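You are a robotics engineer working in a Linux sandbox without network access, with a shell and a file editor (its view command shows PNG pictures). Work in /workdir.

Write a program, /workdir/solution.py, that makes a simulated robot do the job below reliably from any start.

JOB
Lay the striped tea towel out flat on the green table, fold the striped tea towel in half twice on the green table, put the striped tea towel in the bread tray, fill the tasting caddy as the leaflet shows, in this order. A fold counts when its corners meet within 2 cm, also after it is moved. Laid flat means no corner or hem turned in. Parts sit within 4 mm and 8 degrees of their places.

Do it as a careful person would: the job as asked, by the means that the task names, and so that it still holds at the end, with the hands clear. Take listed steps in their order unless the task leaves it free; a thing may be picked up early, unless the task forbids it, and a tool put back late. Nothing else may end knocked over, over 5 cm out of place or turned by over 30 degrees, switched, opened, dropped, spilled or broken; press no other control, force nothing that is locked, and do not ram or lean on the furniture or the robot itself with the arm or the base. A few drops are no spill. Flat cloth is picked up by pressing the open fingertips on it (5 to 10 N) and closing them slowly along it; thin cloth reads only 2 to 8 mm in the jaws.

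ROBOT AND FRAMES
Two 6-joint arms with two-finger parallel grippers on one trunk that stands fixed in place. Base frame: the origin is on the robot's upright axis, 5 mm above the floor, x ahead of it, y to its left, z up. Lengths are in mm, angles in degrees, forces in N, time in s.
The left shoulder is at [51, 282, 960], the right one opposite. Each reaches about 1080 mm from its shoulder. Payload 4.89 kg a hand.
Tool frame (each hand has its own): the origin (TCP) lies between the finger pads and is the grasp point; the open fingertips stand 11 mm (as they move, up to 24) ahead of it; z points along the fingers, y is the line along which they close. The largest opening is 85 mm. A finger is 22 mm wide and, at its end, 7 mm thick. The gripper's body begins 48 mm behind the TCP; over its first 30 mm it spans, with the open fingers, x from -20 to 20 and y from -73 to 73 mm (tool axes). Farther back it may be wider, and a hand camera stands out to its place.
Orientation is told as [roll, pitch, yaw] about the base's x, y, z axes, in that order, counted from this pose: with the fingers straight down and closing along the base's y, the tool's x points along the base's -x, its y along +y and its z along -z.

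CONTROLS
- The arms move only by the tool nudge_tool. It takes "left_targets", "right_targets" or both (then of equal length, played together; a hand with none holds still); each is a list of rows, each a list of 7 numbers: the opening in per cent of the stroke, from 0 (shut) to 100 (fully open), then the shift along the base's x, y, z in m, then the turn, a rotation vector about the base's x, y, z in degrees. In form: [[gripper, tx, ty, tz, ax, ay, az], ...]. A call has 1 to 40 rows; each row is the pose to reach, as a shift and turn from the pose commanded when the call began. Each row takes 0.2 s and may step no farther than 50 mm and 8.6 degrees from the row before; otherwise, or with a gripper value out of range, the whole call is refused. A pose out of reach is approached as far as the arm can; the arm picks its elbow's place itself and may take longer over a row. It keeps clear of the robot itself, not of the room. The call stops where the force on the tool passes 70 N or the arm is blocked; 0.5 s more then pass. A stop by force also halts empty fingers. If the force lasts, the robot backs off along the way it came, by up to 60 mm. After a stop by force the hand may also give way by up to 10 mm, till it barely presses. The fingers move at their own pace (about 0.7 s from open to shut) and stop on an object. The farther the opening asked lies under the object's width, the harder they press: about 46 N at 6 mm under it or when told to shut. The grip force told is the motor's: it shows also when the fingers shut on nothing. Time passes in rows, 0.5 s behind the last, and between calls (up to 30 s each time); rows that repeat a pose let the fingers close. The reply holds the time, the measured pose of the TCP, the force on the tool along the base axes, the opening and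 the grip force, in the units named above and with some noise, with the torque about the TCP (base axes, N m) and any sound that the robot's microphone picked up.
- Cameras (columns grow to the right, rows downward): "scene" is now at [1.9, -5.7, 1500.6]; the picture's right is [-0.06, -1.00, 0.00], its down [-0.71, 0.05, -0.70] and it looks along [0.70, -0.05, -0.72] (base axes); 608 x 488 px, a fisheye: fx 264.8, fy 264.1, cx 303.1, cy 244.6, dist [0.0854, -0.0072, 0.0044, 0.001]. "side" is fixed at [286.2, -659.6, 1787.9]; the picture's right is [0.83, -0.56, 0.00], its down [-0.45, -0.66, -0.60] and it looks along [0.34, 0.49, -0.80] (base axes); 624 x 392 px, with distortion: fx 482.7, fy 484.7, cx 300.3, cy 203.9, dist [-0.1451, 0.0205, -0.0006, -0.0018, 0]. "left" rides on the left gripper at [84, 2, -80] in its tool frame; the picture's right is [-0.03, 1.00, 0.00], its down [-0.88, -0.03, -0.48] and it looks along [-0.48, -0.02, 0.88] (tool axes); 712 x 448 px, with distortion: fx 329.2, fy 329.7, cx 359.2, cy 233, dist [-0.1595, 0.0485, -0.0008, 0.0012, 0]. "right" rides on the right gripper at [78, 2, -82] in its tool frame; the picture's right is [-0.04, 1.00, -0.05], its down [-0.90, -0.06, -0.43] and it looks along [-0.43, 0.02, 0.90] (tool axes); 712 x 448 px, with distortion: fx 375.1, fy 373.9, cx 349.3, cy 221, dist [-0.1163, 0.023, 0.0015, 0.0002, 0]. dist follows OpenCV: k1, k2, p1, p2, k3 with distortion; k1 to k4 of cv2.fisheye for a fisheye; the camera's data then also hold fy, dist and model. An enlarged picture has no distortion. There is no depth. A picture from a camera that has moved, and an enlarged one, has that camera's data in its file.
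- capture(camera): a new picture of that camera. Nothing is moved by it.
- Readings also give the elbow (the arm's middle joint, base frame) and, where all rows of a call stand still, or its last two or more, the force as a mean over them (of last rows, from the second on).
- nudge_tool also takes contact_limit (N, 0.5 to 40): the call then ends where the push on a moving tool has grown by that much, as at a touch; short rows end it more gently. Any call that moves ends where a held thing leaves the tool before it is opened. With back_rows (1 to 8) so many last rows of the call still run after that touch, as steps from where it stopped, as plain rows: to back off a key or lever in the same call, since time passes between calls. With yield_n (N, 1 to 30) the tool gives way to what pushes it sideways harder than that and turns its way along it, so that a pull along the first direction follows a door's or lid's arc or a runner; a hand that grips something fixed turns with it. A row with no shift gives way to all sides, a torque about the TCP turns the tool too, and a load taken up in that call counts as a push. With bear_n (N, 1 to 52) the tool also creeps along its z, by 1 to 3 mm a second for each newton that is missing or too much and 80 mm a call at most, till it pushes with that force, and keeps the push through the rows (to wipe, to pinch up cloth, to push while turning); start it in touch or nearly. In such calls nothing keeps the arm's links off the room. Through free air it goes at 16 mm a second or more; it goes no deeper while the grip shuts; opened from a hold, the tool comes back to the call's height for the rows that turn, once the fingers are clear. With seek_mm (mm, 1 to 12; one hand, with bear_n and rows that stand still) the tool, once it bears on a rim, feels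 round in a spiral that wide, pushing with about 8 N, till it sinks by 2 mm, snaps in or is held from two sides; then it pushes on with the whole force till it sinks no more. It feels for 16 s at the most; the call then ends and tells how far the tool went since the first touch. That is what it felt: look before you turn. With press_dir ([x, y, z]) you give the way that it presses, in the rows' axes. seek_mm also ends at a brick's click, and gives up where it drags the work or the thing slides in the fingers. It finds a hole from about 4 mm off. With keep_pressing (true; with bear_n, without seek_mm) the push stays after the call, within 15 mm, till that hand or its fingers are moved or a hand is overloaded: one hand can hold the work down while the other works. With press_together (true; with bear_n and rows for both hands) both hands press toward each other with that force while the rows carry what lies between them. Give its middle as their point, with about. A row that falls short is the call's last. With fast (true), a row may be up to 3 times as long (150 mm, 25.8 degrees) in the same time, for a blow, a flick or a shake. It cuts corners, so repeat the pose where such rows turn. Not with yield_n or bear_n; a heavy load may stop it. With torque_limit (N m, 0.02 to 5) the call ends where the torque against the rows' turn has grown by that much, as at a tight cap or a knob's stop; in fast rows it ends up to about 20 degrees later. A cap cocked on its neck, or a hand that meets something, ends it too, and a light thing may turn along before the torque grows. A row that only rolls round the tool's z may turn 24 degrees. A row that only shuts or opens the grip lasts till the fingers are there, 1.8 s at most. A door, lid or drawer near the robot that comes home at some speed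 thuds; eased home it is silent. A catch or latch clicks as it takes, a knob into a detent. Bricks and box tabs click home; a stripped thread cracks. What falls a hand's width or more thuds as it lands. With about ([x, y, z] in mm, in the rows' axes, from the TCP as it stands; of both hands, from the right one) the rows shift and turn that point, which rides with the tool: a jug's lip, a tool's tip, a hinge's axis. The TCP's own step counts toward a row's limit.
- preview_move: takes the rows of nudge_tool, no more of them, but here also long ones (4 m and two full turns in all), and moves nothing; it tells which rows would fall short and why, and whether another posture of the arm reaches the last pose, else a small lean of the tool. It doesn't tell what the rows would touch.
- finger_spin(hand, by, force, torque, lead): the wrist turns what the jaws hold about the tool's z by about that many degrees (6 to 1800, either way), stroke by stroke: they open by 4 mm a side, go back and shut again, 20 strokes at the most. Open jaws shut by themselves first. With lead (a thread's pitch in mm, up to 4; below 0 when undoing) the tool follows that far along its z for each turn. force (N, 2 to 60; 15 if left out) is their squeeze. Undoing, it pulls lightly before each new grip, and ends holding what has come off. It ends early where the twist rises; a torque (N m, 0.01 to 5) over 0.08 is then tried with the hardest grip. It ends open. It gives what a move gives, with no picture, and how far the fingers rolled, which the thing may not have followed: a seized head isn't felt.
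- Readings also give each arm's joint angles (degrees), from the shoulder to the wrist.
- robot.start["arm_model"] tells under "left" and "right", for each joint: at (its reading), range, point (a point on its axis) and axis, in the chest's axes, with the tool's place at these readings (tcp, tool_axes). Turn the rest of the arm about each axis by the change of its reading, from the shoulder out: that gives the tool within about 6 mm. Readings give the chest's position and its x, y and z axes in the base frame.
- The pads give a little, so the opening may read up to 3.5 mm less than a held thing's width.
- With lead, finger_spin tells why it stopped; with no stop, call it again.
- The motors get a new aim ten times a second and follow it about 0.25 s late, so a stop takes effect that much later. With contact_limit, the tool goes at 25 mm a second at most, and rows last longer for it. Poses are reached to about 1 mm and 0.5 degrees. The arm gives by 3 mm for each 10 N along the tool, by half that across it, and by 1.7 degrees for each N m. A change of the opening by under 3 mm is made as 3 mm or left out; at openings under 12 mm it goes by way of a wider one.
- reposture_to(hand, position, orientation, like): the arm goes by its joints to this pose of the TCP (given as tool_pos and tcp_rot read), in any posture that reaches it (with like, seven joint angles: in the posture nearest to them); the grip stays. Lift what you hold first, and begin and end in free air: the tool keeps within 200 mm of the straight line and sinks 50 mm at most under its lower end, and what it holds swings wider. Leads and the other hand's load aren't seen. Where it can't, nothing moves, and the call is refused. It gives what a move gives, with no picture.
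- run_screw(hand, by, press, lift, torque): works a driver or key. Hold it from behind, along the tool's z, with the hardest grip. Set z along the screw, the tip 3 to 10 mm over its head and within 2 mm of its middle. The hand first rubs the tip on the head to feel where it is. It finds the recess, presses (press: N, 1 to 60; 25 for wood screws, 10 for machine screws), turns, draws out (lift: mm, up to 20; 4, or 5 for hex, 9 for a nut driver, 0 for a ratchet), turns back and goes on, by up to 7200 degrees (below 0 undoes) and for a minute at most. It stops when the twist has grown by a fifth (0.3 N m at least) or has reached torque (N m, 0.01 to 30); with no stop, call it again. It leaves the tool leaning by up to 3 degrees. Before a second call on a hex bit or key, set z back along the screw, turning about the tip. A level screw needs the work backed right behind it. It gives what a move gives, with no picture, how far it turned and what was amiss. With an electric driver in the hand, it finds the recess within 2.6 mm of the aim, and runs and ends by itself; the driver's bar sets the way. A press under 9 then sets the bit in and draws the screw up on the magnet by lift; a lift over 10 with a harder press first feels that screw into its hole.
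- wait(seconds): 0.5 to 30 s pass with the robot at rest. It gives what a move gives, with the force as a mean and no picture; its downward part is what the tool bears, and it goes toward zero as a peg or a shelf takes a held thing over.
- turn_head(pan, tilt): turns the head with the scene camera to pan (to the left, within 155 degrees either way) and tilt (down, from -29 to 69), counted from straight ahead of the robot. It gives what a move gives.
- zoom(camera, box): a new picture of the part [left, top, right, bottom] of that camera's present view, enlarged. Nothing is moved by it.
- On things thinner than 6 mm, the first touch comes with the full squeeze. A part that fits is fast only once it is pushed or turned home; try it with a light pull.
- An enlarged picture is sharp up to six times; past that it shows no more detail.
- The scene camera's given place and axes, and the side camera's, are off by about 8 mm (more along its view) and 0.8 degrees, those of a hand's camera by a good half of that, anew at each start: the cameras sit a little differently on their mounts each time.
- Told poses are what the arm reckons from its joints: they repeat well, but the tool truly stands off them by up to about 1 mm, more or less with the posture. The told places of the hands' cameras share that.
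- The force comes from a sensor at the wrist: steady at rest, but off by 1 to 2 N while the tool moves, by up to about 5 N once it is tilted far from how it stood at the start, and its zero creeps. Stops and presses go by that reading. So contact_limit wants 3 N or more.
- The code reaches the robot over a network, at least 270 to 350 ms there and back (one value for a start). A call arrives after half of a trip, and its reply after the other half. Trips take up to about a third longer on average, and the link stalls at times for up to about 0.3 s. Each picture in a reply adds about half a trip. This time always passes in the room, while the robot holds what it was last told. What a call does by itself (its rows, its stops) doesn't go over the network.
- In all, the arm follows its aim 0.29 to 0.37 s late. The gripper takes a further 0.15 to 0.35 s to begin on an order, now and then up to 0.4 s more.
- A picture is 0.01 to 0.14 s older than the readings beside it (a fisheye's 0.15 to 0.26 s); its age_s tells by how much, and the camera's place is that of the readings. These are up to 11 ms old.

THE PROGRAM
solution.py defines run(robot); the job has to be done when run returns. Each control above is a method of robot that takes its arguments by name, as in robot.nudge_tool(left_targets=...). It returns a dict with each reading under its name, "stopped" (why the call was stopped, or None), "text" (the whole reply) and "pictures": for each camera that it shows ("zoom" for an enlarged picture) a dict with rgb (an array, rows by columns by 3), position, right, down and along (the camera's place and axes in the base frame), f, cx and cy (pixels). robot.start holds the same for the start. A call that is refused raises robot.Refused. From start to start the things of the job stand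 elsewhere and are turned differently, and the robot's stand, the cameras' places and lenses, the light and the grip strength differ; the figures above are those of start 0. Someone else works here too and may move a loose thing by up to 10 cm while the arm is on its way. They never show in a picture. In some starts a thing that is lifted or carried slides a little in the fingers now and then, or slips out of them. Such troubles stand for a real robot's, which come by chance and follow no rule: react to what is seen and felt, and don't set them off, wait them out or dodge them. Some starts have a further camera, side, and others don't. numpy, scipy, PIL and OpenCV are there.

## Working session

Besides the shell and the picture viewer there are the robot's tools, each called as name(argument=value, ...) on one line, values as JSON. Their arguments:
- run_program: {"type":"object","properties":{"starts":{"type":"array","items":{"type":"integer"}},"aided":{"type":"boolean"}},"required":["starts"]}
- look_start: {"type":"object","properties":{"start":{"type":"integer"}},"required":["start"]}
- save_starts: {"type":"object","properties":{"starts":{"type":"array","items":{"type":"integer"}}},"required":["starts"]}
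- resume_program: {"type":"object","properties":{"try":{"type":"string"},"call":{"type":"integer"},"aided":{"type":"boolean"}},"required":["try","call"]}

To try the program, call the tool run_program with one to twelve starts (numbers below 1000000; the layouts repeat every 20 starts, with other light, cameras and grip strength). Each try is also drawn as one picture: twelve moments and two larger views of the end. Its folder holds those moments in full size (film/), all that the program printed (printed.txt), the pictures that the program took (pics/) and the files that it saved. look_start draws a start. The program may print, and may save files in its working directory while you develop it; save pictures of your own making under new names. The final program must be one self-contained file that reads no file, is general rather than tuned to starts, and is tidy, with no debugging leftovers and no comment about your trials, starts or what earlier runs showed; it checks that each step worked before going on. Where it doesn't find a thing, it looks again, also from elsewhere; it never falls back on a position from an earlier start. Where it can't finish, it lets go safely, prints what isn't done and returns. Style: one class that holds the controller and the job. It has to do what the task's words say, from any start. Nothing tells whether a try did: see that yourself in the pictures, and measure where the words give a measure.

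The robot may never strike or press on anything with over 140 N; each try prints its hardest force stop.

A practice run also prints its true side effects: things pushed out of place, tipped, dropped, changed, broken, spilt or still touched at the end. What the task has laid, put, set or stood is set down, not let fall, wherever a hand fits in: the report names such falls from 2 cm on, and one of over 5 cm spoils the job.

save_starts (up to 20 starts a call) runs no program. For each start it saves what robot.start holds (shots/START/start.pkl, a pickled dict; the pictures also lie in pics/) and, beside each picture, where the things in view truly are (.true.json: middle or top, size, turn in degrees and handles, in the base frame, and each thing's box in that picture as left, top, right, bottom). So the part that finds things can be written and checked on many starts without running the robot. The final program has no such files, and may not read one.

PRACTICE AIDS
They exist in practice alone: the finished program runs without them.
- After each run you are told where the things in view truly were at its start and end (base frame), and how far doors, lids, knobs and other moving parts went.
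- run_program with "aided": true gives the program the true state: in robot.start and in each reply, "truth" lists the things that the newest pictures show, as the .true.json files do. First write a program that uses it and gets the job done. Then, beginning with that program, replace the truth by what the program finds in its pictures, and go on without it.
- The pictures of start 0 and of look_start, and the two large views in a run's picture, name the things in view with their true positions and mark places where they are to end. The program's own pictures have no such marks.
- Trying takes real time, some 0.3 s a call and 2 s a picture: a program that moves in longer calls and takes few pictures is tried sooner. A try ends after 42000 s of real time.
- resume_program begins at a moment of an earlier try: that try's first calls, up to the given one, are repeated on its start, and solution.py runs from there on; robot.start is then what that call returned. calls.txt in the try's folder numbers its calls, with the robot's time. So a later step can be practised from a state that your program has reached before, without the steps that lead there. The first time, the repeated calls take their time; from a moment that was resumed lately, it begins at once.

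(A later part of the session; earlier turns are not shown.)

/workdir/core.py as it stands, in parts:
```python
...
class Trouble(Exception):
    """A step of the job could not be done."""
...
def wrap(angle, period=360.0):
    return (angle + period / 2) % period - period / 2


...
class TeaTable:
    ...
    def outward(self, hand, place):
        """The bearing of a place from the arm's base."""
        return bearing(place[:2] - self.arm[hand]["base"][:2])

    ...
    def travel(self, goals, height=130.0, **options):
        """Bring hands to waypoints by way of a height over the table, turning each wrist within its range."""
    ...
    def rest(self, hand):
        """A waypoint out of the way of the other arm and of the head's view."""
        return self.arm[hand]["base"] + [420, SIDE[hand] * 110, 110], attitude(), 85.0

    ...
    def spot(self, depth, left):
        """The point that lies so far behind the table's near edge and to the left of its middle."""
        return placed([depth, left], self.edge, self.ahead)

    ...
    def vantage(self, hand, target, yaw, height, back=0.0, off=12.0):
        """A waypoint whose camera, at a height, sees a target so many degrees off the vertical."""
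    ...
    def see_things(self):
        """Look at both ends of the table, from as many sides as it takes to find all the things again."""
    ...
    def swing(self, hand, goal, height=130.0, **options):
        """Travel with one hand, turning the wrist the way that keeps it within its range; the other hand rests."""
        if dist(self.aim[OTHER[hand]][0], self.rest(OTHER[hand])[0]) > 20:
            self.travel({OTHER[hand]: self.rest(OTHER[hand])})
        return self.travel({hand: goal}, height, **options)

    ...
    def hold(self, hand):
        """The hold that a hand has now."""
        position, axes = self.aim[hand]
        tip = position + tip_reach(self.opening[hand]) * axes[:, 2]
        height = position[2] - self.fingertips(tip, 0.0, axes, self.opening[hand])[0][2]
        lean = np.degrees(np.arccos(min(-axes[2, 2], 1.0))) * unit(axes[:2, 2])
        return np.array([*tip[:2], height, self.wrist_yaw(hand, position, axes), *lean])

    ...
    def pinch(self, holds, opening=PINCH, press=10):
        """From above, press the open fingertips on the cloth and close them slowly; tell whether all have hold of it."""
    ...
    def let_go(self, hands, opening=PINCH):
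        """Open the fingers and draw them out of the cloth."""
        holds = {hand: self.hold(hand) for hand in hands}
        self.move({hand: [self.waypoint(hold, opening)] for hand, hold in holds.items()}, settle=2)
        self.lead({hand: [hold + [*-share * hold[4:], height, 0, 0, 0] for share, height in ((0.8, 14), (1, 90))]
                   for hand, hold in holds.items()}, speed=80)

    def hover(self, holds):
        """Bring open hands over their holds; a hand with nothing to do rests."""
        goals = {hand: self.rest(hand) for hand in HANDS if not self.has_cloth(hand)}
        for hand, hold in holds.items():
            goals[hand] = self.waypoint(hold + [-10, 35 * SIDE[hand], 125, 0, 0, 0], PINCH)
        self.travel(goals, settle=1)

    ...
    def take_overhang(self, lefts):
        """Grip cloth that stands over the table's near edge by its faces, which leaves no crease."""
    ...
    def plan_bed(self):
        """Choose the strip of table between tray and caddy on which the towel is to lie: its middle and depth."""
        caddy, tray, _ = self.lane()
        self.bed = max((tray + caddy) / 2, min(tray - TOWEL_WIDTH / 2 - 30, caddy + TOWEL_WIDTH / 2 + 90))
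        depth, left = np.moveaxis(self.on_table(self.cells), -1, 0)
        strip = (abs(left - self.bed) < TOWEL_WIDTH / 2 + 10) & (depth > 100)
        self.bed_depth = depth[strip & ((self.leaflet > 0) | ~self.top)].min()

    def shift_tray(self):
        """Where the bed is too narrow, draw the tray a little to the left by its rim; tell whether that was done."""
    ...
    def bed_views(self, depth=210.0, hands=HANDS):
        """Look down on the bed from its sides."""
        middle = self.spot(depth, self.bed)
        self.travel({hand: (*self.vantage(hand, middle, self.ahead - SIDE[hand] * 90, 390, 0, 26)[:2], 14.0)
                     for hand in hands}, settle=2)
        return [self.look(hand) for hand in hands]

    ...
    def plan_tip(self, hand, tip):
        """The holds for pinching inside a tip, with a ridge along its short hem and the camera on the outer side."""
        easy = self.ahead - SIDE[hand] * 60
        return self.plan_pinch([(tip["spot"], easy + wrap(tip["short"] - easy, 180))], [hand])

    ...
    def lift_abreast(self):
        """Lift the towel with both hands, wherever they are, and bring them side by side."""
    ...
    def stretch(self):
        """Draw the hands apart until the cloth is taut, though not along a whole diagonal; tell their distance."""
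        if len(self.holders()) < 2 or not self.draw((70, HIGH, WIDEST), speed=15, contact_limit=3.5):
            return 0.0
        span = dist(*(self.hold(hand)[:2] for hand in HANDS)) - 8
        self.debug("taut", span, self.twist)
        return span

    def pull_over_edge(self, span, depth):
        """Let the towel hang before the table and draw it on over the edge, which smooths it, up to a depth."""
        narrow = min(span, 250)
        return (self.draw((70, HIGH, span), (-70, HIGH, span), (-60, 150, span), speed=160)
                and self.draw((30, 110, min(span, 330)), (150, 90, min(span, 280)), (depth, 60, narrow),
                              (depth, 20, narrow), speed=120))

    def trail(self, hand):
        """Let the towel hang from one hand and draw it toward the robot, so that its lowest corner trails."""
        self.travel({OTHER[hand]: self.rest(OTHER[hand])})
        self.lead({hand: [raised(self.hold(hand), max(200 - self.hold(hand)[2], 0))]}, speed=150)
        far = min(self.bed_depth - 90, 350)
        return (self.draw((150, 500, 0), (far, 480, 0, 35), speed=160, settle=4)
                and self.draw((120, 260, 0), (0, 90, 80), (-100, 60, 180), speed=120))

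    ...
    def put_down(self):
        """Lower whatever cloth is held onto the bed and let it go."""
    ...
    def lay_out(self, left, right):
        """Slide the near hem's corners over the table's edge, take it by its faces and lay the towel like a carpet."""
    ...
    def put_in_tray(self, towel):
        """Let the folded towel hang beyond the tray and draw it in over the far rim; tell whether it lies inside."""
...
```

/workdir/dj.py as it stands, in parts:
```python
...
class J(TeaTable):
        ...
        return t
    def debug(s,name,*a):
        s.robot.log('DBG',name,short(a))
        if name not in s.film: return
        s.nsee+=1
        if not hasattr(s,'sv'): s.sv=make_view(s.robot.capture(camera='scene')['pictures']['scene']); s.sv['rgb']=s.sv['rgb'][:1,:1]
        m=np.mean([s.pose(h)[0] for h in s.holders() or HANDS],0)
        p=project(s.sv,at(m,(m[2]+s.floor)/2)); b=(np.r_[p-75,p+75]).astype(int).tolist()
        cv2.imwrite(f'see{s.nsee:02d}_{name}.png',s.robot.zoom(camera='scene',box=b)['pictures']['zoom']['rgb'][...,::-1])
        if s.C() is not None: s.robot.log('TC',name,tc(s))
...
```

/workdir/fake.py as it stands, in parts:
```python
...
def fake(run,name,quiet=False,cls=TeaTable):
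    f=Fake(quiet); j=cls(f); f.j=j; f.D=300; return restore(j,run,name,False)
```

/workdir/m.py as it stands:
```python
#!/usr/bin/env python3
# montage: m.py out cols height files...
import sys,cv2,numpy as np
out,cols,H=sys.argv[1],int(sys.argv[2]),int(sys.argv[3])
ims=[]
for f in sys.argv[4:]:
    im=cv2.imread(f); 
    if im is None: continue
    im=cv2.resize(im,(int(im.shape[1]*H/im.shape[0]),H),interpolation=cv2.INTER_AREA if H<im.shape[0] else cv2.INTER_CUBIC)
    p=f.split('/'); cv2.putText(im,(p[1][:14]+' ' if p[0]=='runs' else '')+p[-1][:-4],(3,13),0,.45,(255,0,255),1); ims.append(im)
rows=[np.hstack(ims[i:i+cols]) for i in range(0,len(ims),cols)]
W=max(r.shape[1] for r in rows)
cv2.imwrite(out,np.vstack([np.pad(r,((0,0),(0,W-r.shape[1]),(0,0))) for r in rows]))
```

```bash
cd /workdir && cat > t18.py <<'E'
from fake import *
np.set_printoptions(precision=0,suppress=True,linewidth=200)
class K(TeaTable):
    def look(s,*a): return None
    def things_moved(s,v): return False
    def lies_in_tray(s,a): s.swing("left", s.vantage("left", s.tray[0], s.outward("left", s.tray[0]), 400, 12, 12))
    def take_packet(s,t): s.travel({'right':s.rest('right')}); s.take_overhang({'left':s.bed}); return 208
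    def note_things(s,v): return False
for run in sorted(os.listdir('runs')):
    if not run.startswith('009'): continue
    j=fake(run,'see02',True,K); f=j.robot; j.plan_bed(); out=[]
    for p in j.parts: p['foot']=0
    def ck(n,r=None):
        if f.bad or r is False: out.append((n,r,f.bad[:3]))
        f.bad=[]
    def take(h,d,l,sh):
        tip={'spot':j.spot(d,j.bed+l),'short':j.ahead+sh}; H=j.plan_tip(h,tip)
        if not H: return False
        j.hover(H); j.twist[h]=wrap(H[h][3]-tip['short']); return j.pinch(H)
    t0=time.time()
    j.see_things(); ck('things'); j.shift_tray(); ck('tray')
    for A,sh,d in (('left',135,240),('right',135,70)):
        B=OTHER[A]; j.bed_views(); ck('take',take(A,200,0,40)); ck('trail',j.trail(A)); j.bed_views(220,[B]); ck('view')
        ck('fetch',take(B,d,0,sh)); j.lift_abreast(); ck('lift'); f.D=400; s=j.stretch(); ck('pull',j.pull_over_edge(s,320))
        j.let_go([A]); j.bed_views(130,[A]); ck('view2'); ck('fetch2',take(A,140,SIDE[B]*70,0)); j.lift_abreast(); ck('lift2'); f.D=205; s=j.stretch()
        ck('pull2',j.pull_over_edge(s,min(j.bed_depth-45,390))); out.append([j.hold(h)[3:] for h in HANDS]); j.put_down(); ck('down')
    j.bed_views(); j.lay_out(j.spot(40,j.bed+140),j.spot(20,j.bed-140)); ck('lay')
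    j.put_in_tray({'mask':np.ones(3)}); ck('put')
    print(run,round(j.bed),round(time.time()-t0),out)
E
python3 t18.py
```

```text
009_start0 -32 7 [[array([-92.,  10.,  -3.]), array([88.,  9.,  3.])], [array([88., 10., -3.]), array([88.,  9.,  3.])]]
009_start10 -23 7 [[array([-93.,  10.,  -4.]), array([87.,  9.,  3.])], [array([87., 10., -4.]), array([87.,  9.,  3.])]]
009_start12 -2 7 [[array([-88.,   3.,  -1.]), array([92., 15.,  7.])], [array([92.,  3., -1.]), array([92., 15.,  7.])]]
009_start27 -66 7 [[array([-95.,  22., -12.]), array([85.,  0.,  0.])], [array([ 85.,  22., -12.]), array([85.,  0.,  0.])]]
009_start28 -3 7 [[array([-84.,   0.,   0.]), array([111.,  24.,  13.])], [array([96.,  0.,  0.]), array([96., 24., 13.])]]
009_start38 -81 7 [[array([-89.,  10.,  -3.]), array([91., 11.,  4.])], [array([91., 10., -3.]), array([91., 11.,  4.])]]
```

```bash
cd /workdir && python3 - <<'E'
s=open('dj.py').read()
s=s.replace("    def debug(s,name,*a):","""    limit=3600
    def see_towel(s,*a):
        if time.time()-s.robot.t0>s.limit and s.done==0: raise Trouble('dev time limit')
        return super().see_towel(*a)
    def debug(s,name,*a):""")
open('dj.py','w').write(s)
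E
cat > solution.py <<'E'
import sys
sys.path.insert(0,'/workdir')
from dj import whole as run
E
```

```text
(no output)
```

run_program(starts=[40,41,42,43,44,47], aided=true)

```text
start 40: the program ran to its end; ended at 1032 s after 298 calls; force stops 0; side effects: none; picture: runs/039_start40/film.png
truly, at the start (base frame, mm): striped tea towel middle [772.0, 56.0, 761.0], its own corners [[882.0, 36.0, 736.0], [822.0, 92.0, 739.0], [730.0, -36.0, 736.0], [674.0, 41.0, 758.0]], 15% lying open; green table top [872.0, 38.0, 735.0], turned -92.0 degrees; bread tray top [768.0, 340.0, 740.0], turned -126.0 degrees; strawberry jam jar middle [692.0, -264.0, 757.0], turned -157.0 degrees; spoon pot middle [850.0, -169.0, 759.0], turned 168.0 degrees; marmalade jar middle [652.0, -214.0, 757.0], turned -177.0 degrees; spoon pot middle [916.0, -261.0, 759.0], turned -167.0 degrees; blueberry jam jar middle [685.0, -122.0, 757.0], turned -146.0 degrees; spoon pot middle [934.0, -337.0, 759.0], turned -165.0 degrees; plain mini bagel middle [602.0, -485.0, 747.0], turned -170.0 degrees; cocoa mini bagel middle [725.0, -485.0, 747.0], turned -84.0 degrees; green tea mini bagel middle [638.0, -569.0, 747.0], turned 57.0 degrees; tasting caddy middle [807.0, -296.0, 746.0], turned -93.0 degrees; bread tray middle [768.0, 340.0, 750.0], turned -126.0 degrees; plain mini bagel middle [761.0, -569.0, 747.0], turned -140.0 degrees; collar middle [632.0, -658.0, 742.0], turned -168.0 degrees
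truly, at the end (base frame, mm): striped tea towel middle [758.0, -8.0, 754.0], its own corners [[884.0, -8.0, 736.0], [910.0, -22.0, 748.0], [770.0, 62.0, 737.0], [621.0, -23.0, 741.0]], 31% lying open; green table top [872.0, 38.0, 735.0], turned -92.0 degrees; bread tray top [768.0, 340.0, 740.0], turned -126.0 degrees; strawberry jam jar middle [692.0, -264.0, 757.0], turned -157.0 degrees; spoon pot middle [606.0, -348.0, 759.0], turned 158.0 degrees; marmalade jar middle [652.0, -214.0, 757.0], turned -177.0 degrees; spoon pot middle [916.0, -261.0, 759.0], turned -167.0 degrees; blueberry jam jar middle [668.0, -325.0, 757.0], turned -163.0 degrees; spoon pot middle [934.0, -337.0, 759.0], turned -165.0 degrees; plain mini bagel middle [602.0, -485.0, 747.0], turned -170.0 degrees; green tea mini bagel middle [638.0, -569.0, 747.0], turned 57.0 degrees; collar middle [632.0, -658.0, 742.0], turned -168.0 degrees; cocoa mini bagel middle [725.0, -485.0, 747.0], turned -84.0 degrees; plain mini bagel middle [761.0, -569.0, 747.0], turned -140.0 degrees; collar middle [589.0, -790.0, 742.0], turned 173.0 degrees
Stopped, since dev time limit. Not done: lay the towel flat; fold it twice; put it in the bread tray; fill the tasting caddy.

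start 41: the program ran to its end; ended at 946 s after 268 calls; force stops 0; side effects: none; picture: runs/039_start41/film.png
truly, at the start (base frame, mm): striped tea towel middle [795.0, 90.0, 754.0], its own corners [[873.0, 68.0, 739.0], [786.0, 148.0, 736.0], [741.0, 138.0, 740.0], [785.0, 108.0, 785.0]], 18% lying open; green table top [870.0, 93.0, 735.0], turned -88.0 degrees; bread tray top [904.0, 388.0, 740.0], turned -111.0 degrees; strawberry jam jar middle [646.0, -91.0, 755.0], turned -153.0 degrees; spoon pot middle [935.0, -60.0, 758.0], turned 148.0 degrees; marmalade jar middle [681.0, -211.0, 755.0], turned 159.0 degrees; spoon pot middle [939.0, -230.0, 758.0], turned 178.0 degrees; blueberry jam jar middle [683.0, -288.0, 755.0], turned -174.0 degrees; spoon pot middle [994.0, -288.0, 758.0], turned 165.0 degrees; bread tray middle [904.0, 388.0, 751.0], turned -111.0 degrees; plain mini bagel middle [660.0, -405.0, 747.0], turned -115.0 degrees; green tea mini bagel middle [657.0, -533.0, 747.0], turned 46.0 degrees; cocoa mini bagel middle [780.0, -438.0, 747.0], turned -95.0 degrees; folded yellow t-shirt middle [791.0, 668.0, 784.0]; tasting caddy middle [818.0, -245.0, 745.0], turned -103.0 degrees; folded yellow t-shirt middle [797.0, 667.0, 764.0]
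truly, at the end (base frame, mm): striped tea towel middle [899.0, 53.0, 747.0], its own corners [[867.0, -115.0, 736.0], [989.0, -77.0, 740.0], [964.0, 221.0, 736.0], [800.0, 220.0, 736.0]], 48% lying open; green table top [870.0, 93.0, 735.0], turned -88.0 degrees; bread tray top [904.0, 388.0, 740.0], turned -111.0 degrees; strawberry jam jar middle [622.0, -310.0, 755.0], turned -170.0 degrees; spoon pot middle [935.0, -315.0, 758.0], turned 93.0 degrees; marmalade jar middle [681.0, -211.0, 755.0], turned 159.0 degrees; spoon pot middle [939.0, -230.0, 758.0], turned 178.0 degrees; blueberry jam jar middle [683.0, -288.0, 755.0], turned -174.0 degrees; spoon pot middle [994.0, -288.0, 758.0], turned 165.0 degrees; green tea mini bagel middle [657.0, -533.0, 747.0], turned 46.0 degrees; plain mini bagel middle [660.0, -405.0, 747.0], turned -115.0 degrees; collar middle [709.0, -609.0, 743.0], turned -170.0 degrees; folded yellow t-shirt middle [791.0, 668.0, 784.0]; plain mini bagel middle [785.0, -572.0, 747.0], turned 173.0 degrees; cocoa mini bagel middle [780.0, -438.0, 747.0], turned -95.0 degrees
Stopped, since dev time limit. Not done: lay the towel flat; fold it twice; put it in the bread tray; fill the tasting caddy.

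start 42: the program crashed; ended at 825 s after 257 calls; force stops 0; side effects: none; picture: runs/039_start42/film.png
truly, at the start (base frame, mm): striped tea towel middle [704.0, -16.0, 761.0], its own corners [[753.0, 19.0, 742.0], [677.0, 84.0, 742.0], [643.0, 11.0, 742.0], [705.0, -3.0, 809.0]], 19% lying open; green table top [873.0, 50.0, 741.0], turned -91.0 degrees; bread tray top [782.0, 296.0, 746.0], turned -103.0 degrees; strawberry jam jar middle [932.0, -339.0, 764.0], turned -142.0 degrees; spoon pot middle [942.0, -197.0, 766.0], turned 162.0 degrees; marmalade jar middle [613.0, -328.0, 764.0], turned 167.0 degrees; spoon pot middle [966.0, -277.0, 766.0], turned -150.0 degrees; blueberry jam jar middle [671.0, -250.0, 764.0], turned 163.0 degrees; spoon pot middle [670.0, -163.0, 766.0], turned -174.0 degrees; plain mini bagel middle [652.0, -421.0, 753.0], turned -91.0 degrees; cocoa mini bagel middle [767.0, -478.0, 753.0], turned -67.0 degrees; green tea mini bagel middle [635.0, -556.0, 753.0], turned 26.0 degrees; tasting caddy middle [818.0, -279.0, 753.0], turned -91.0 degrees; dowel middle [898.0, -483.0, 816.0], turned 175.0 degrees; dowel middle [894.0, -528.0, 816.0], turned 175.0 degrees; plain mini bagel middle [735.0, -584.0, 753.0], turned -155.0 degrees
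truly, at the end (base frame, mm): striped tea towel middle [801.0, -10.0, 756.0], its own corners [[796.0, -30.0, 756.0], [875.0, 45.0, 762.0], [826.0, 68.0, 742.0], [735.0, -59.0, 742.0]], 22% lying open; green table top [873.0, 50.0, 741.0], turned -91.0 degrees; bread tray top [782.0, 296.0, 746.0], turned -103.0 degrees; strawberry jam jar middle [932.0, -339.0, 764.0], turned -142.0 degrees; spoon pot middle [606.0, -260.0, 766.0], turned 144.0 degrees; marmalade jar middle [613.0, -328.0, 764.0], turned 167.0 degrees; spoon pot middle [966.0, -277.0, 766.0], turned -150.0 degrees; blueberry jam jar middle [671.0, -250.0, 764.0], turned 163.0 degrees; spoon pot middle [676.0, -355.0, 766.0], turned 169.0 degrees; green tea mini bagel middle [635.0, -556.0, 753.0], turned 26.0 degrees; collar middle [640.0, -644.0, 748.0], turned 142.0 degrees; plain mini bagel middle [652.0, -421.0, 753.0], turned -91.0 degrees; plain mini bagel middle [735.0, -584.0, 753.0], turned -155.0 degrees; collar middle [623.0, -763.0, 748.0], turned -140.0 degrees; cocoa mini bagel middle [767.0, -478.0, 753.0], turned -67.0 degrees
Traceback (most recent call last):
  File "/workdir/dj.py", line 57, in whole
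    try: j.work()
         ~~~~~~^^
  File "/workdir/core.py", line 1744, in work
    self.stow_towel()
    ~~~~~~~~~~~~~~~^^
  File "/workdir/core.py", line 1717, in stow_towel
    towel = self.lay_flat()
  File "/workdir/core.py", line 1561, in lay_flat
    self.unfurl(towel)
    ~~~~~~~~~~~^^^^^^^
  File "/workdir/dev.py", line 96, in w
    t=time.process_time(); r=_f(self,*a,**k); self.robot.log('>>',_n,short(a),'=',short(r),f'cpu {time.process_time()-t:.1f}'); return r
                             ~~^^^^^^^^^^^^^
  File "/workdir/core.py", line 1478, in unfurl
    reach = self.fetch_corner(keeper, beside)
  File "/workdir/dev.py", line 96, in w
    t=time.process_time(); r=_f(self,*a,**k); self.robot.log('>>',_n,short(a),'=',short(r),f'cpu {time.process_time()-t:.1f}'); return r
                             ~~^^^^^^^^^^^^^
  File "/workdir/core.py", line 1431, in fetch_corner
    tips = self.read_towel(self.bed_views(130.0 if beside else 220.0, [OTHER[keeper]]))["tips"]
           ~~~~~~~~~~~~~~~^^^^^^^^^^^^^^^^^^^^^^^^^^^^^^^^^^^^^^^^^^^^^^^^^^^^^^^^^^^^^
  File "/workdir/dj.py", line 23, in read_towel
    cv2.imwrite(f'see{s.nsee:02d}_{kind}.png',towel_img(s,t,s.C())[...,::-1])
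                                              ~~~~~~~~~^^^^^^^^^^^
  File "/workdir/dj.py", line 8, in towel_img
    for p in outline(t['mask']).astype(int)[::3]: im[p[1],p[0]]=(255,255,0)
             ~~~~~~~^^^^^^^^^^^
  File "/workdir/core.py", line 248, in outline
    return max(contours, key=len)[:, 0].astype(np.float32)
           ~~~^^^^^^^^^^^^^^^^^^^
ValueError: max() iterable argument is empty

start 43: the program crashed; ended at 952 s after 290 calls; force stops 0; side effects: none; picture: runs/039_start43/film.png
truly, at the start (base frame, mm): striped tea towel middle [761.0, 39.0, 748.0], its own corners [[887.0, 44.0, 743.0], [784.0, 77.0, 732.0], [707.0, 26.0, 732.0], [771.0, 63.0, 767.0]], 20% lying open; green table top [885.0, 50.0, 731.0], turned -90.0 degrees; bread tray top [794.0, 334.0, 736.0], turned -104.0 degrees; strawberry jam jar middle [888.0, -104.0, 753.0], turned -165.0 degrees; spoon pot middle [932.0, -364.0, 756.0], turned -148.0 degrees; marmalade jar middle [966.0, -268.0, 753.0], turned -164.0 degrees; spoon pot middle [704.0, -214.0, 756.0], turned -173.0 degrees; blueberry jam jar middle [731.0, -98.0, 753.0], turned -153.0 degrees; spoon pot middle [631.0, -333.0, 756.0], turned 178.0 degrees; plain mini bagel middle [635.0, -456.0, 744.0], turned -107.0 degrees; green tea mini bagel middle [664.0, -553.0, 744.0], turned 7.0 degrees; cocoa mini bagel middle [780.0, -477.0, 744.0], turned -48.0 degrees; tasting caddy middle [821.0, -277.0, 742.0], turned -111.0 degrees; bread tray middle [794.0, 334.0, 747.0], turned -104.0 degrees; dowel middle [880.0, -532.0, 807.0], turned -150.0 degrees; plain mini bagel middle [801.0, -568.0, 744.0], turned 165.0 degrees
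truly, at the end (base frame, mm): striped tea towel middle [834.0, 46.0, 749.0], its own corners [[838.0, 76.0, 732.0], [742.0, 53.0, 739.0], [802.0, 86.0, 751.0], [784.0, 87.0, 768.0]], 23% lying open; green table top [885.0, 50.0, 731.0], turned -90.0 degrees; bread tray top [794.0, 334.0, 736.0], turned -104.0 degrees; strawberry jam jar middle [912.0, -182.0, 753.0], turned -165.0 degrees; spoon pot middle [932.0, -364.0, 756.0], turned -148.0 degrees; marmalade jar middle [966.0, -268.0, 753.0], turned -164.0 degrees; spoon pot middle [704.0, -214.0, 756.0], turned -173.0 degrees; blueberry jam jar middle [693.0, -296.0, 753.0], turned -168.0 degrees; spoon pot middle [631.0, -333.0, 756.0], turned 178.0 degrees; plain mini bagel middle [635.0, -456.0, 744.0], turned -107.0 degrees; green tea mini bagel middle [664.0, -553.0, 744.0], turned 7.0 degrees; collar middle [694.0, -639.0, 739.0], turned 172.0 degrees; cocoa mini bagel middle [780.0, -477.0, 744.0], turned -48.0 degrees
Traceback (most recent call last):
  File "/workdir/dj.py", line 57, in whole
    try: j.work()
         ~~~~~~^^
  File "/workdir/core.py", line 1744, in work
    self.stow_towel()
    ~~~~~~~~~~~~~~~^^
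  File "/workdir/core.py", line 1717, in stow_towel
    towel = self.lay_flat()
  File "/workdir/core.py", line 1561, in lay_flat
    self.unfurl(towel)
    ~~~~~~~~~~~^^^^^^^
  File "/workdir/dev.py", line 96, in w
    t=time.process_time(); r=_f(self,*a,**k); self.robot.log('>>',_n,short(a),'=',short(r),f'cpu {time.process_time()-t:.1f}'); return r
                             ~~^^^^^^^^^^^^^
  File "/workdir/core.py", line 1478, in unfurl
    reach = self.fetch_corner(keeper, beside)
  File "/workdir/dev.py", line 96, in w
    t=time.process_time(); r=_f(self,*a,**k); self.robot.log('>>',_n,short(a),'=',short(r),f'cpu {time.process_time()-t:.1f}'); return r
                             ~~^^^^^^^^^^^^^
  File "/workdir/core.py", line 1431, in fetch_corner
    tips = self.read_towel(self.bed_views(130.0 if beside else 220.0, [OTHER[keeper]]))["tips"]
           ~~~~~~~~~~~~~~~^^^^^^^^^^^^^^^^^^^^^^^^^^^^^^^^^^^^^^^^^^^^^^^^^^^^^^^^^^^^^
  File "/workdir/dj.py", line 23, in read_towel
    cv2.imwrite(f'see{s.nsee:02d}_{kind}.png',towel_img(s,t,s.C())[...,::-1])
                                              ~~~~~~~~~^^^^^^^^^^^
  File "/workdir/dj.py", line 8, in towel_img
    for p in outline(t['mask']).astype(int)[::3]: im[p[1],p[0]]=(255,255,0)
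             ~~~~~~~^^^^^^^^^^^
  File "/workdir/core.py", line 248, in outline
    return max(contours, key=len)[:, 0].astype(np.float32)
           ~~~^^^^^^^^^^^^^^^^^^^
ValueError: max() iterable argument is empty

start 44: the program crashed; ended at 212 s after 78 calls; force stops 0; side effects: none; picture: runs/039_start44/film.png
truly, at the start (base frame, mm): striped tea towel middle [722.0, -36.0, 762.0], its own corners [[790.0, -41.0, 754.0], [773.0, 28.0, 741.0], [632.0, -66.0, 741.0], [697.0, -7.0, 751.0]], 16% lying open; green table top [874.0, -18.0, 740.0], turned -95.0 degrees; bread tray top [799.0, 239.0, 745.0], turned -98.0 degrees; strawberry jam jar middle [664.0, -332.0, 764.0], turned 156.0 degrees; spoon pot middle [827.0, -146.0, 766.0], turned -165.0 degrees; marmalade jar middle [901.0, -408.0, 764.0], turned 133.0 degrees; spoon pot middle [664.0, -422.0, 766.0], turned -173.0 degrees; blueberry jam jar middle [925.0, -321.0, 764.0], turned 171.0 degrees; spoon pot middle [705.0, -168.0, 766.0], turned 159.0 degrees; plain mini bagel middle [596.0, -492.0, 752.0], turned -137.0 degrees; bread tray middle [799.0, 239.0, 755.0], turned -98.0 degrees; cocoa mini bagel middle [701.0, -536.0, 752.0], turned -83.0 degrees; tasting caddy middle [796.0, -338.0, 752.0], turned -96.0 degrees; green tea mini bagel middle [610.0, -613.0, 752.0], turned 61.0 degrees; plain mini bagel middle [708.0, -634.0, 752.0], turned -176.0 degrees; dowel middle [849.0, -569.0, 814.0], turned -150.0 degrees
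truly, at the end (base frame, mm): striped tea towel middle [807.0, -32.0, 756.0], its own corners [[857.0, 22.0, 766.0], [707.0, -6.0, 741.0], [749.0, 1.0, 741.0], [885.0, -26.0, 741.0]], 20% lying open; green table top [874.0, -18.0, 740.0], turned -95.0 degrees; bread tray top [799.0, 239.0, 745.0], turned -98.0 degrees; strawberry jam jar middle [664.0, -332.0, 764.0], turned 156.0 degrees; spoon pot middle [601.0, -397.0, 766.0], turned 177.0 degrees; marmalade jar middle [901.0, -408.0, 764.0], turned 133.0 degrees; spoon pot middle [664.0, -422.0, 766.0], turned -173.0 degrees; blueberry jam jar middle [925.0, -321.0, 764.0], turned 171.0 degrees; spoon pot middle [581.0, -332.0, 766.0], turned 118.0 degrees; plain mini bagel middle [596.0, -492.0, 752.0], turned -137.0 degrees; green tea mini bagel middle [610.0, -613.0, 752.0], turned 61.0 degrees; cocoa mini bagel middle [701.0, -536.0, 752.0], turned -83.0 degrees; collar middle [628.0, -709.0, 749.0], turned -174.0 degrees; plain mini bagel middle [708.0, -634.0, 752.0], turned -176.0 degrees; dowel middle [849.0, -569.0, 814.0], turned -150.0 degrees
Traceback (most recent call last):
  File "/workdir/dj.py", line 57, in whole
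    try: j.work()
         ~~~~~~^^
  File "/workdir/core.py", line 1744, in work
    self.stow_towel()
    ~~~~~~~~~~~~~~~^^
  File "/workdir/core.py", line 1717, in stow_towel
    towel = self.lay_flat()
  File "/workdir/core.py", line 1561, in lay_flat
    self.unfurl(towel)
    ~~~~~~~~~~~^^^^^^^
  File "/workdir/dev.py", line 96, in w
    t=time.process_time(); r=_f(self,*a,**k); self.robot.log('>>',_n,short(a),'=',short(r),f'cpu {time.process_time()-t:.1f}'); return r
                             ~~^^^^^^^^^^^^^
  File "/workdir/core.py", line 1478, in unfurl
    reach = self.fetch_corner(keeper, beside)
  File "/workdir/dev.py", line 96, in w
    t=time.process_time(); r=_f(self,*a,**k); self.robot.log('>>',_n,short(a),'=',short(r),f'cpu {time.process_time()-t:.1f}'); return r
                             ~~^^^^^^^^^^^^^
  File "/workdir/core.py", line 1431, in fetch_corner
    tips = self.read_towel(self.bed_views(130.0 if beside else 220.0, [OTHER[keeper]]))["tips"]
           ~~~~~~~~~~~~~~~^^^^^^^^^^^^^^^^^^^^^^^^^^^^^^^^^^^^^^^^^^^^^^^^^^^^^^^^^^^^^
  File "/workdir/dj.py", line 23, in read_towel
    cv2.imwrite(f'see{s.nsee:02d}_{kind}.png',towel_img(s,t,s.C())[...,::-1])
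                                              ~~~~~~~~~^^^^^^^^^^^
  File "/workdir/dj.py", line 8, in towel_img
    for p in outline(t['mask']).astype(int)[::3]: im[p[1],p[0]]=(255,255,0)
             ~~~~~~~^^^^^^^^^^^
  File "/workdir/core.py", line 248, in outline
    return max(contours, key=len)[:, 0].astype(np.float32)
           ~~~^^^^^^^^^^^^^^^^^^^
ValueError: max() iterable argument is empty

start 47: the program crashed; ended at 671 s after 219 calls; force stops 0; side effects: none; picture: runs/039_start47/film.png
truly, at the start (base frame, mm): striped tea towel middle [770.0, -121.0, 747.0], its own corners [[891.0, -66.0, 741.0], [789.0, -95.0, 732.0], [660.0, -137.0, 732.0], [789.0, -89.0, 774.0]], 19% lying open; green table top [901.0, -71.0, 731.0], turned -95.0 degrees; bread tray top [857.0, 141.0, 736.0], turned -86.0 degrees; strawberry jam jar middle [618.0, -327.0, 751.0], turned 173.0 degrees; spoon pot middle [921.0, -249.0, 754.0], turned 158.0 degrees; marmalade jar middle [986.0, -453.0, 751.0], turned 148.0 degrees; spoon pot middle [923.0, -355.0, 754.0], turned 163.0 degrees; blueberry jam jar middle [668.0, -420.0, 751.0], turned 175.0 degrees; spoon pot middle [690.0, -204.0, 754.0], turned 173.0 degrees; bread tray middle [857.0, 141.0, 747.0], turned -86.0 degrees; plain mini bagel middle [621.0, -528.0, 742.0], turned -133.0 degrees; tasting caddy middle [821.0, -390.0, 741.0], turned -66.0 degrees; cocoa mini bagel middle [758.0, -582.0, 742.0], turned -60.0 degrees; dowel middle [889.0, -599.0, 808.0], turned -172.0 degrees; green tea mini bagel middle [628.0, -678.0, 742.0], turned 71.0 degrees; plain mini bagel middle [744.0, -671.0, 742.0], turned -173.0 degrees
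truly, at the end (base frame, mm): striped tea towel middle [804.0, -113.0, 749.0], its own corners [[690.0, -77.0, 732.0], [810.0, -145.0, 733.0], [962.0, -135.0, 732.0], [817.0, -69.0, 732.0]], 25% lying open; green table top [901.0, -71.0, 731.0], turned -95.0 degrees; bread tray top [858.0, 173.0, 736.0], turned -86.0 degrees; strawberry jam jar middle [618.0, -327.0, 751.0], turned 173.0 degrees; spoon pot middle [608.0, -443.0, 754.0], turned 144.0 degrees; marmalade jar middle [986.0, -453.0, 751.0], turned 148.0 degrees; spoon pot middle [945.0, -390.0, 754.0], turned 160.0 degrees; blueberry jam jar middle [668.0, -420.0, 751.0], turned 175.0 degrees; spoon pot middle [730.0, -453.0, 754.0], turned 151.0 degrees; plain mini bagel middle [621.0, -528.0, 742.0], turned -133.0 degrees; green tea mini bagel middle [628.0, -678.0, 742.0], turned 71.0 degrees; cocoa mini bagel middle [758.0, -582.0, 742.0], turned -60.0 degrees; plain mini bagel middle [744.0, -671.0, 742.0], turned -173.0 degrees
Traceback (most recent call last):
  File "/workdir/dj.py", line 57, in whole
    try: j.work()
         ~~~~~~^^
  File "/workdir/core.py", line 1744, in work
    self.stow_towel()
    ~~~~~~~~~~~~~~~^^
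  File "/workdir/core.py", line 1717, in stow_towel
    towel = self.lay_flat()
  File "/workdir/core.py", line 1561, in lay_flat
    self.unfurl(towel)
    ~~~~~~~~~~~^^^^^^^
  File "/workdir/dev.py", line 96, in w
    t=time.process_time(); r=_f(self,*a,**k); self.robot.log('>>',_n,short(a),'=',short(r),f'cpu {time.process_time()-t:.1f}'); return r
                             ~~^^^^^^^^^^^^^
  File "/workdir/core.py", line 1478, in unfurl
    reach = self.fetch_corner(keeper, beside)
  File "/workdir/dev.py", line 96, in w
    t=time.process_time(); r=_f(self,*a,**k); self.robot.log('>>',_n,short(a),'=',short(r),f'cpu {time.process_time()-t:.1f}'); return r
                             ~~^^^^^^^^^^^^^
  File "/workdir/core.py", line 1431, in fetch_corner
    tips = self.read_towel(self.bed_views(130.0 if beside else 220.0, [OTHER[keeper]]))["tips"]
           ~~~~~~~~~~~~~~~^^^^^^^^^^^^^^^^^^^^^^^^^^^^^^^^^^^^^^^^^^^^^^^^^^^^^^^^^^^^^
  File "/workdir/dj.py", line 23, in read_towel
    cv2.imwrite(f'see{s.nsee:02d}_{kind}.png',towel_img(s,t,s.C())[...,::-1])
                                              ~~~~~~~~~^^^^^^^^^^^
  File "/workdir/dj.py", line 8, in towel_img
    for p in outline(t['mask']).astype(int)[::3]: im[p[1],p[0]]=(255,255,0)
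             ~~~~~~~^^^^^^^^^^^
  File "/workdir/core.py", line 248, in outline
    return max(contours, key=len)[:, 0].astype(np.float32)
           ~~~^^^^^^^^^^^^^^^^^^^
ValueError: max() iterable argument is empty
```

```bash
cd /workdir && cat > story.py <<'E'
#!/usr/bin/env python3
import sys,glob,re
for d in sorted(glob.glob('runs/'+sys.argv[1]+'*')):
    out=[]
    for l in open(d+'/log.txt'):
        if l.startswith('STATE see'): out.append('['+l.split()[1][3:]+']')
        elif l.startswith('DBG'):
            if l.split()[1]!='spread?' or float(re.findall(r'-?\d+\.?\d*',l)[0])>330 and float(re.findall(r'-?\d+\.?\d*',l)[2])>230: out.append(l.split()[1]+':'+'/'.join(x if abs(float(x))<10 else str(round(float(x))) for x in re.findall(r'-?\d+\.?\d*',l)[:1 if 'taut' in l else 8]))
        elif l.startswith('>>') and l.split()[1] not in('plan_carry','spot_part','survey','is_spread'):
            r=l.rsplit('= ',1)[1].split()[0]
            if (r!='True' or l.split()[1] in('trail','shift_tray','put_in_tray')) and (l.split()[1],r)!=('shift_tray','False'): out.append(l.split()[1]+{'None':'','True':'','False':'=F'}.get(r,'='+r.split('.')[0]))
        elif 'TXT' in l: out.append(l.split()[0]+' '+l.split('TXT')[1][:70])
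        elif 'STOP' in l and 'contact_limit' not in l: out.append(l.split()[0]+' '+l.split('STOP')[1].strip()[:60])
        if l.startswith('#'): last=l.split()[3]
    s=' '.join(out); s=re.sub(r'(\[\d+\] )+(\[\d+\])',r'\2',s)
    print(d[5:],last,s,'\n')
E
python3 story.py 039; python3 m.py v/a.png 7 210 $(ls runs/039_start40/see*.png | sed -n 3,37p)
```

```text
039_start40 real=3740 [01] touch:0.46 touch:0.02 see_things [04] trail [06] fetch_corner=320 trail [08] fetch_corner=265 trail [10] fetch_corner=370 trail [12] fetch_corner=344 trail [14] fetch_corner=294 trail [16] fetch_corner=301 trail [18] fetch_corner=257 trail [20] fetch_corner=402 taut:362 unfurl [23] trail [25] fetch_corner=344 trail [27] fetch_corner=369 trail [29] fetch_corner=362 trail [31] fetch_corner=376 trail [33] fetch_corner=392 taut:362 [36] take_tip=F [37] fetch_corner=312 taut:255 trail [40] fetch_corner=345 trail [42] fetch_corner=271 unfurl 

039_start41 real=3756 [01] touch:0.11 touch:-0.34 see_things [04] trail [06] fetch_corner=183 trail [08] fetch_corner=304 trail [10] fetch_corner=337 trail [12] fetch_corner=343 trail [14] fetch_corner=376 trail [16] fetch_corner=294 trail [18] fetch_corner=293 trail [20] fetch_corner=254 unfurl [22] trail [24] fetch_corner=325 trail [26] fetch_corner=365 trail [28] fetch_corner=274 trail [30] fetch_corner=364 trail [32] fetch_corner=394 taut:362 [35] fetch_corner=256 taut:214 unfurl 

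039_start42 real=3061 [01] touch:0.48 touch:0.33 see_things [04] trail [06] fetch_corner=349 trail [08] fetch_corner=294 trail [10] fetch_corner=403 taut:362 [13] fetch_corner=311 taut:249 unfurl [15] spread?:445/272/236/56/-27/17/0.66/191 [16] trail [18] fetch_corner=362 trail [20] fetch_corner=379 trail [22] fetch_corner=272 trail [24] fetch_corner=371 trail [26] fetch_corner=230 trail [28] fetch_corner=363 trail [30] fetch_corner=347 trail [32] fetch_corner=392 #235 stopped in row 5 (right hand): the held thing left the tool; unfurl [34] trail 

039_start43 real=3704 [01] touch:0.25 #47 stopped in row 8 (right hand): the held thing left the tool; carry_part=F see_things [02] carry_part=F see_things [05] trail [07] fetch_corner=360 trail [09] pinch=F [10] fetch_corner=343 trail [12] fetch_corner=337 trail [14] take_tip=F [15] fetch_corner=315 trail [17] fetch_corner=295 trail [19] fetch_corner=258 trail [21] fetch_corner=374 trail [23] fetch_corner=315 unfurl [25] trail [27] fetch_corner=198 trail [29] fetch_corner=301 trail [31] fetch_corner=327 trail [33] fetch_corner=308 trail [35] fetch_corner=335 #272 stopped in row 11 (right hand): the held thing left the tool trail=F unfurl [37] trail 

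039_start44 real=403 [01] touch:-0.23 touch:0.17 see_things [04] trail 

039_start47 real=2268 shift_tray see_things [01] touch:0.06 touch:0.16 touch:0.46 see_things [04] trail [06] fetch_corner=339 trail [08] fetch_corner=378 trail [10] fetch_corner=294 trail [12] fetch_corner=348 trail [14] pinch=F [15] fetch_corner=380 trail [17] fetch_corner=309 trail [19] fetch_corner=344 trail [21] fetch_corner=348 unfurl [23] trail 
```

View /workdir/v/a.png

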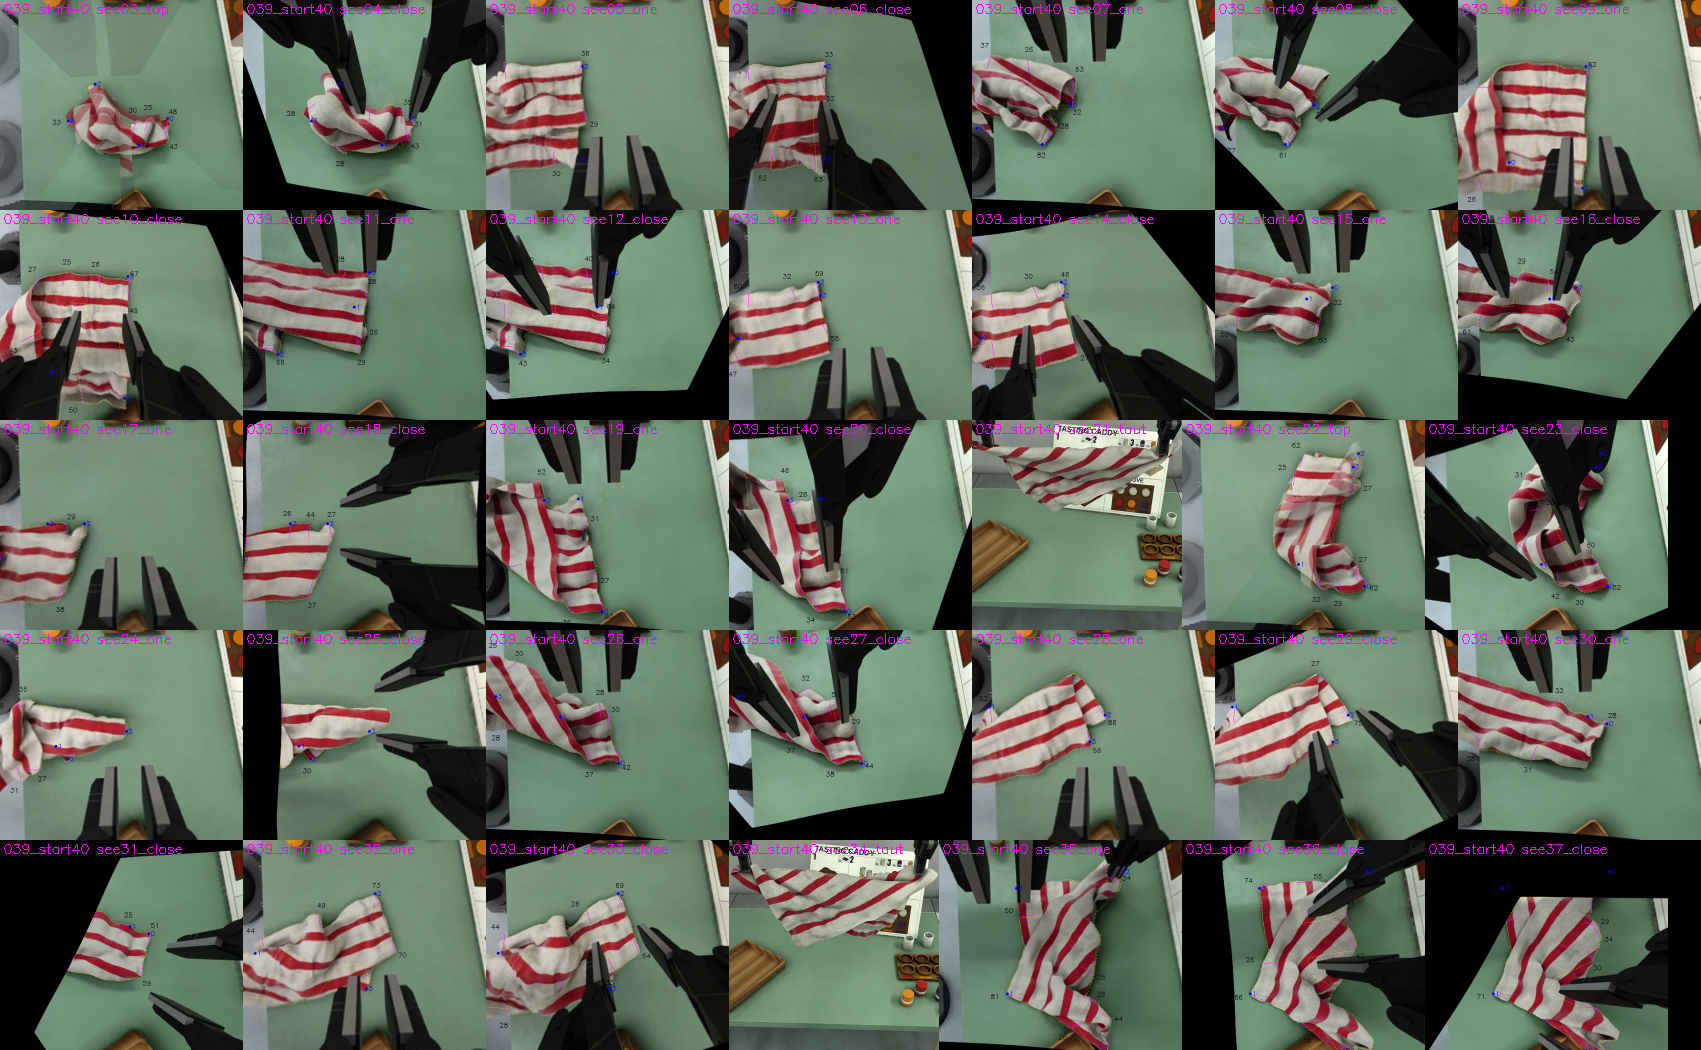

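```bash
cd /workdir && python3 m.py v/a.png 8 185 $(ls runs/039_start41/see*.png runs/039_start42/see*.png runs/039_start47/see*.png | grep -v "close\|see0[12]"); grep -h "left the tool" runs/039*/log.txt | cut -c1-330; tail -12 runs/039_start44/log.txt | cut -c1-200 | head -7
```

```text
#235 nudge_tool t=741.4 real=2756 L[22] [478.1, 103.7, 896.2] [0, 0, 89] F[0.6, 0.7, -0.8] g2.0 R[22] [774.9, -52.1, 892.0] [0, 0, 104] F[0.1, 0.6, 0.1] g0.0  STOP stopped in row 5 (right hand): the held thing left the tool; the commanded pose is now the
#47 nudge_tool t=121.7 real=148 R[17] [789.6, -158.3, 842.9] [0, 0, 11] F[0.1, -0.4, 0.2] g29.7  STOP stopped in row 8 (right hand): the held thing left the tool; the commanded pose is now the
#272 nudge_tool t=884.5 real=3429 R[14] [915.2, 37.3, 1234.7] [-47, -12, 94] F[-0.4, 0.4, -1.7] g0.0  STOP stopped in row 11 (right hand): the held thing left the tool; the commanded pose is now th
#70 nudge_tool t=177.2 real=275 R[22] [856.4, -54.6, 1245.8] [-29, -4, 86] F[-1.7, 0.7, 0.4] g2.8 
#71 nudge_tool t=183.6 real=303 R[27] [462.5, -109.5, 824.2] [0, 0, 85] F[-0.1, 0.6, -0.1] g2.8 
>> trail ['right'] = True cpu 0.4
#72 nudge_tool t=188.9 real=324 L[22] [794.7, 56.5, 1052.7] [0, 0, -95] F[0.2, 0.2, 0.0] g13.6 
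#73 capture t=None real=326 left pic29 TRUE [[504, -56, 792], [423, -75, 518], [477, -50, 550], [514, -85, 667]] open 0.09 top 817.0
#74 nudge_tool t=194.4 real=348 L[20] [480.0, 529.8, 1069.8] [0, 0, 0] F[0.3, -0.2, -0.2] g85.3 
#75 nudge_tool t=203.3 real=387 R[39] [868.9, -54.1, 785.0] [0, 0, 85] F[-0.2, 0.5, 0.7] g2.8 
```

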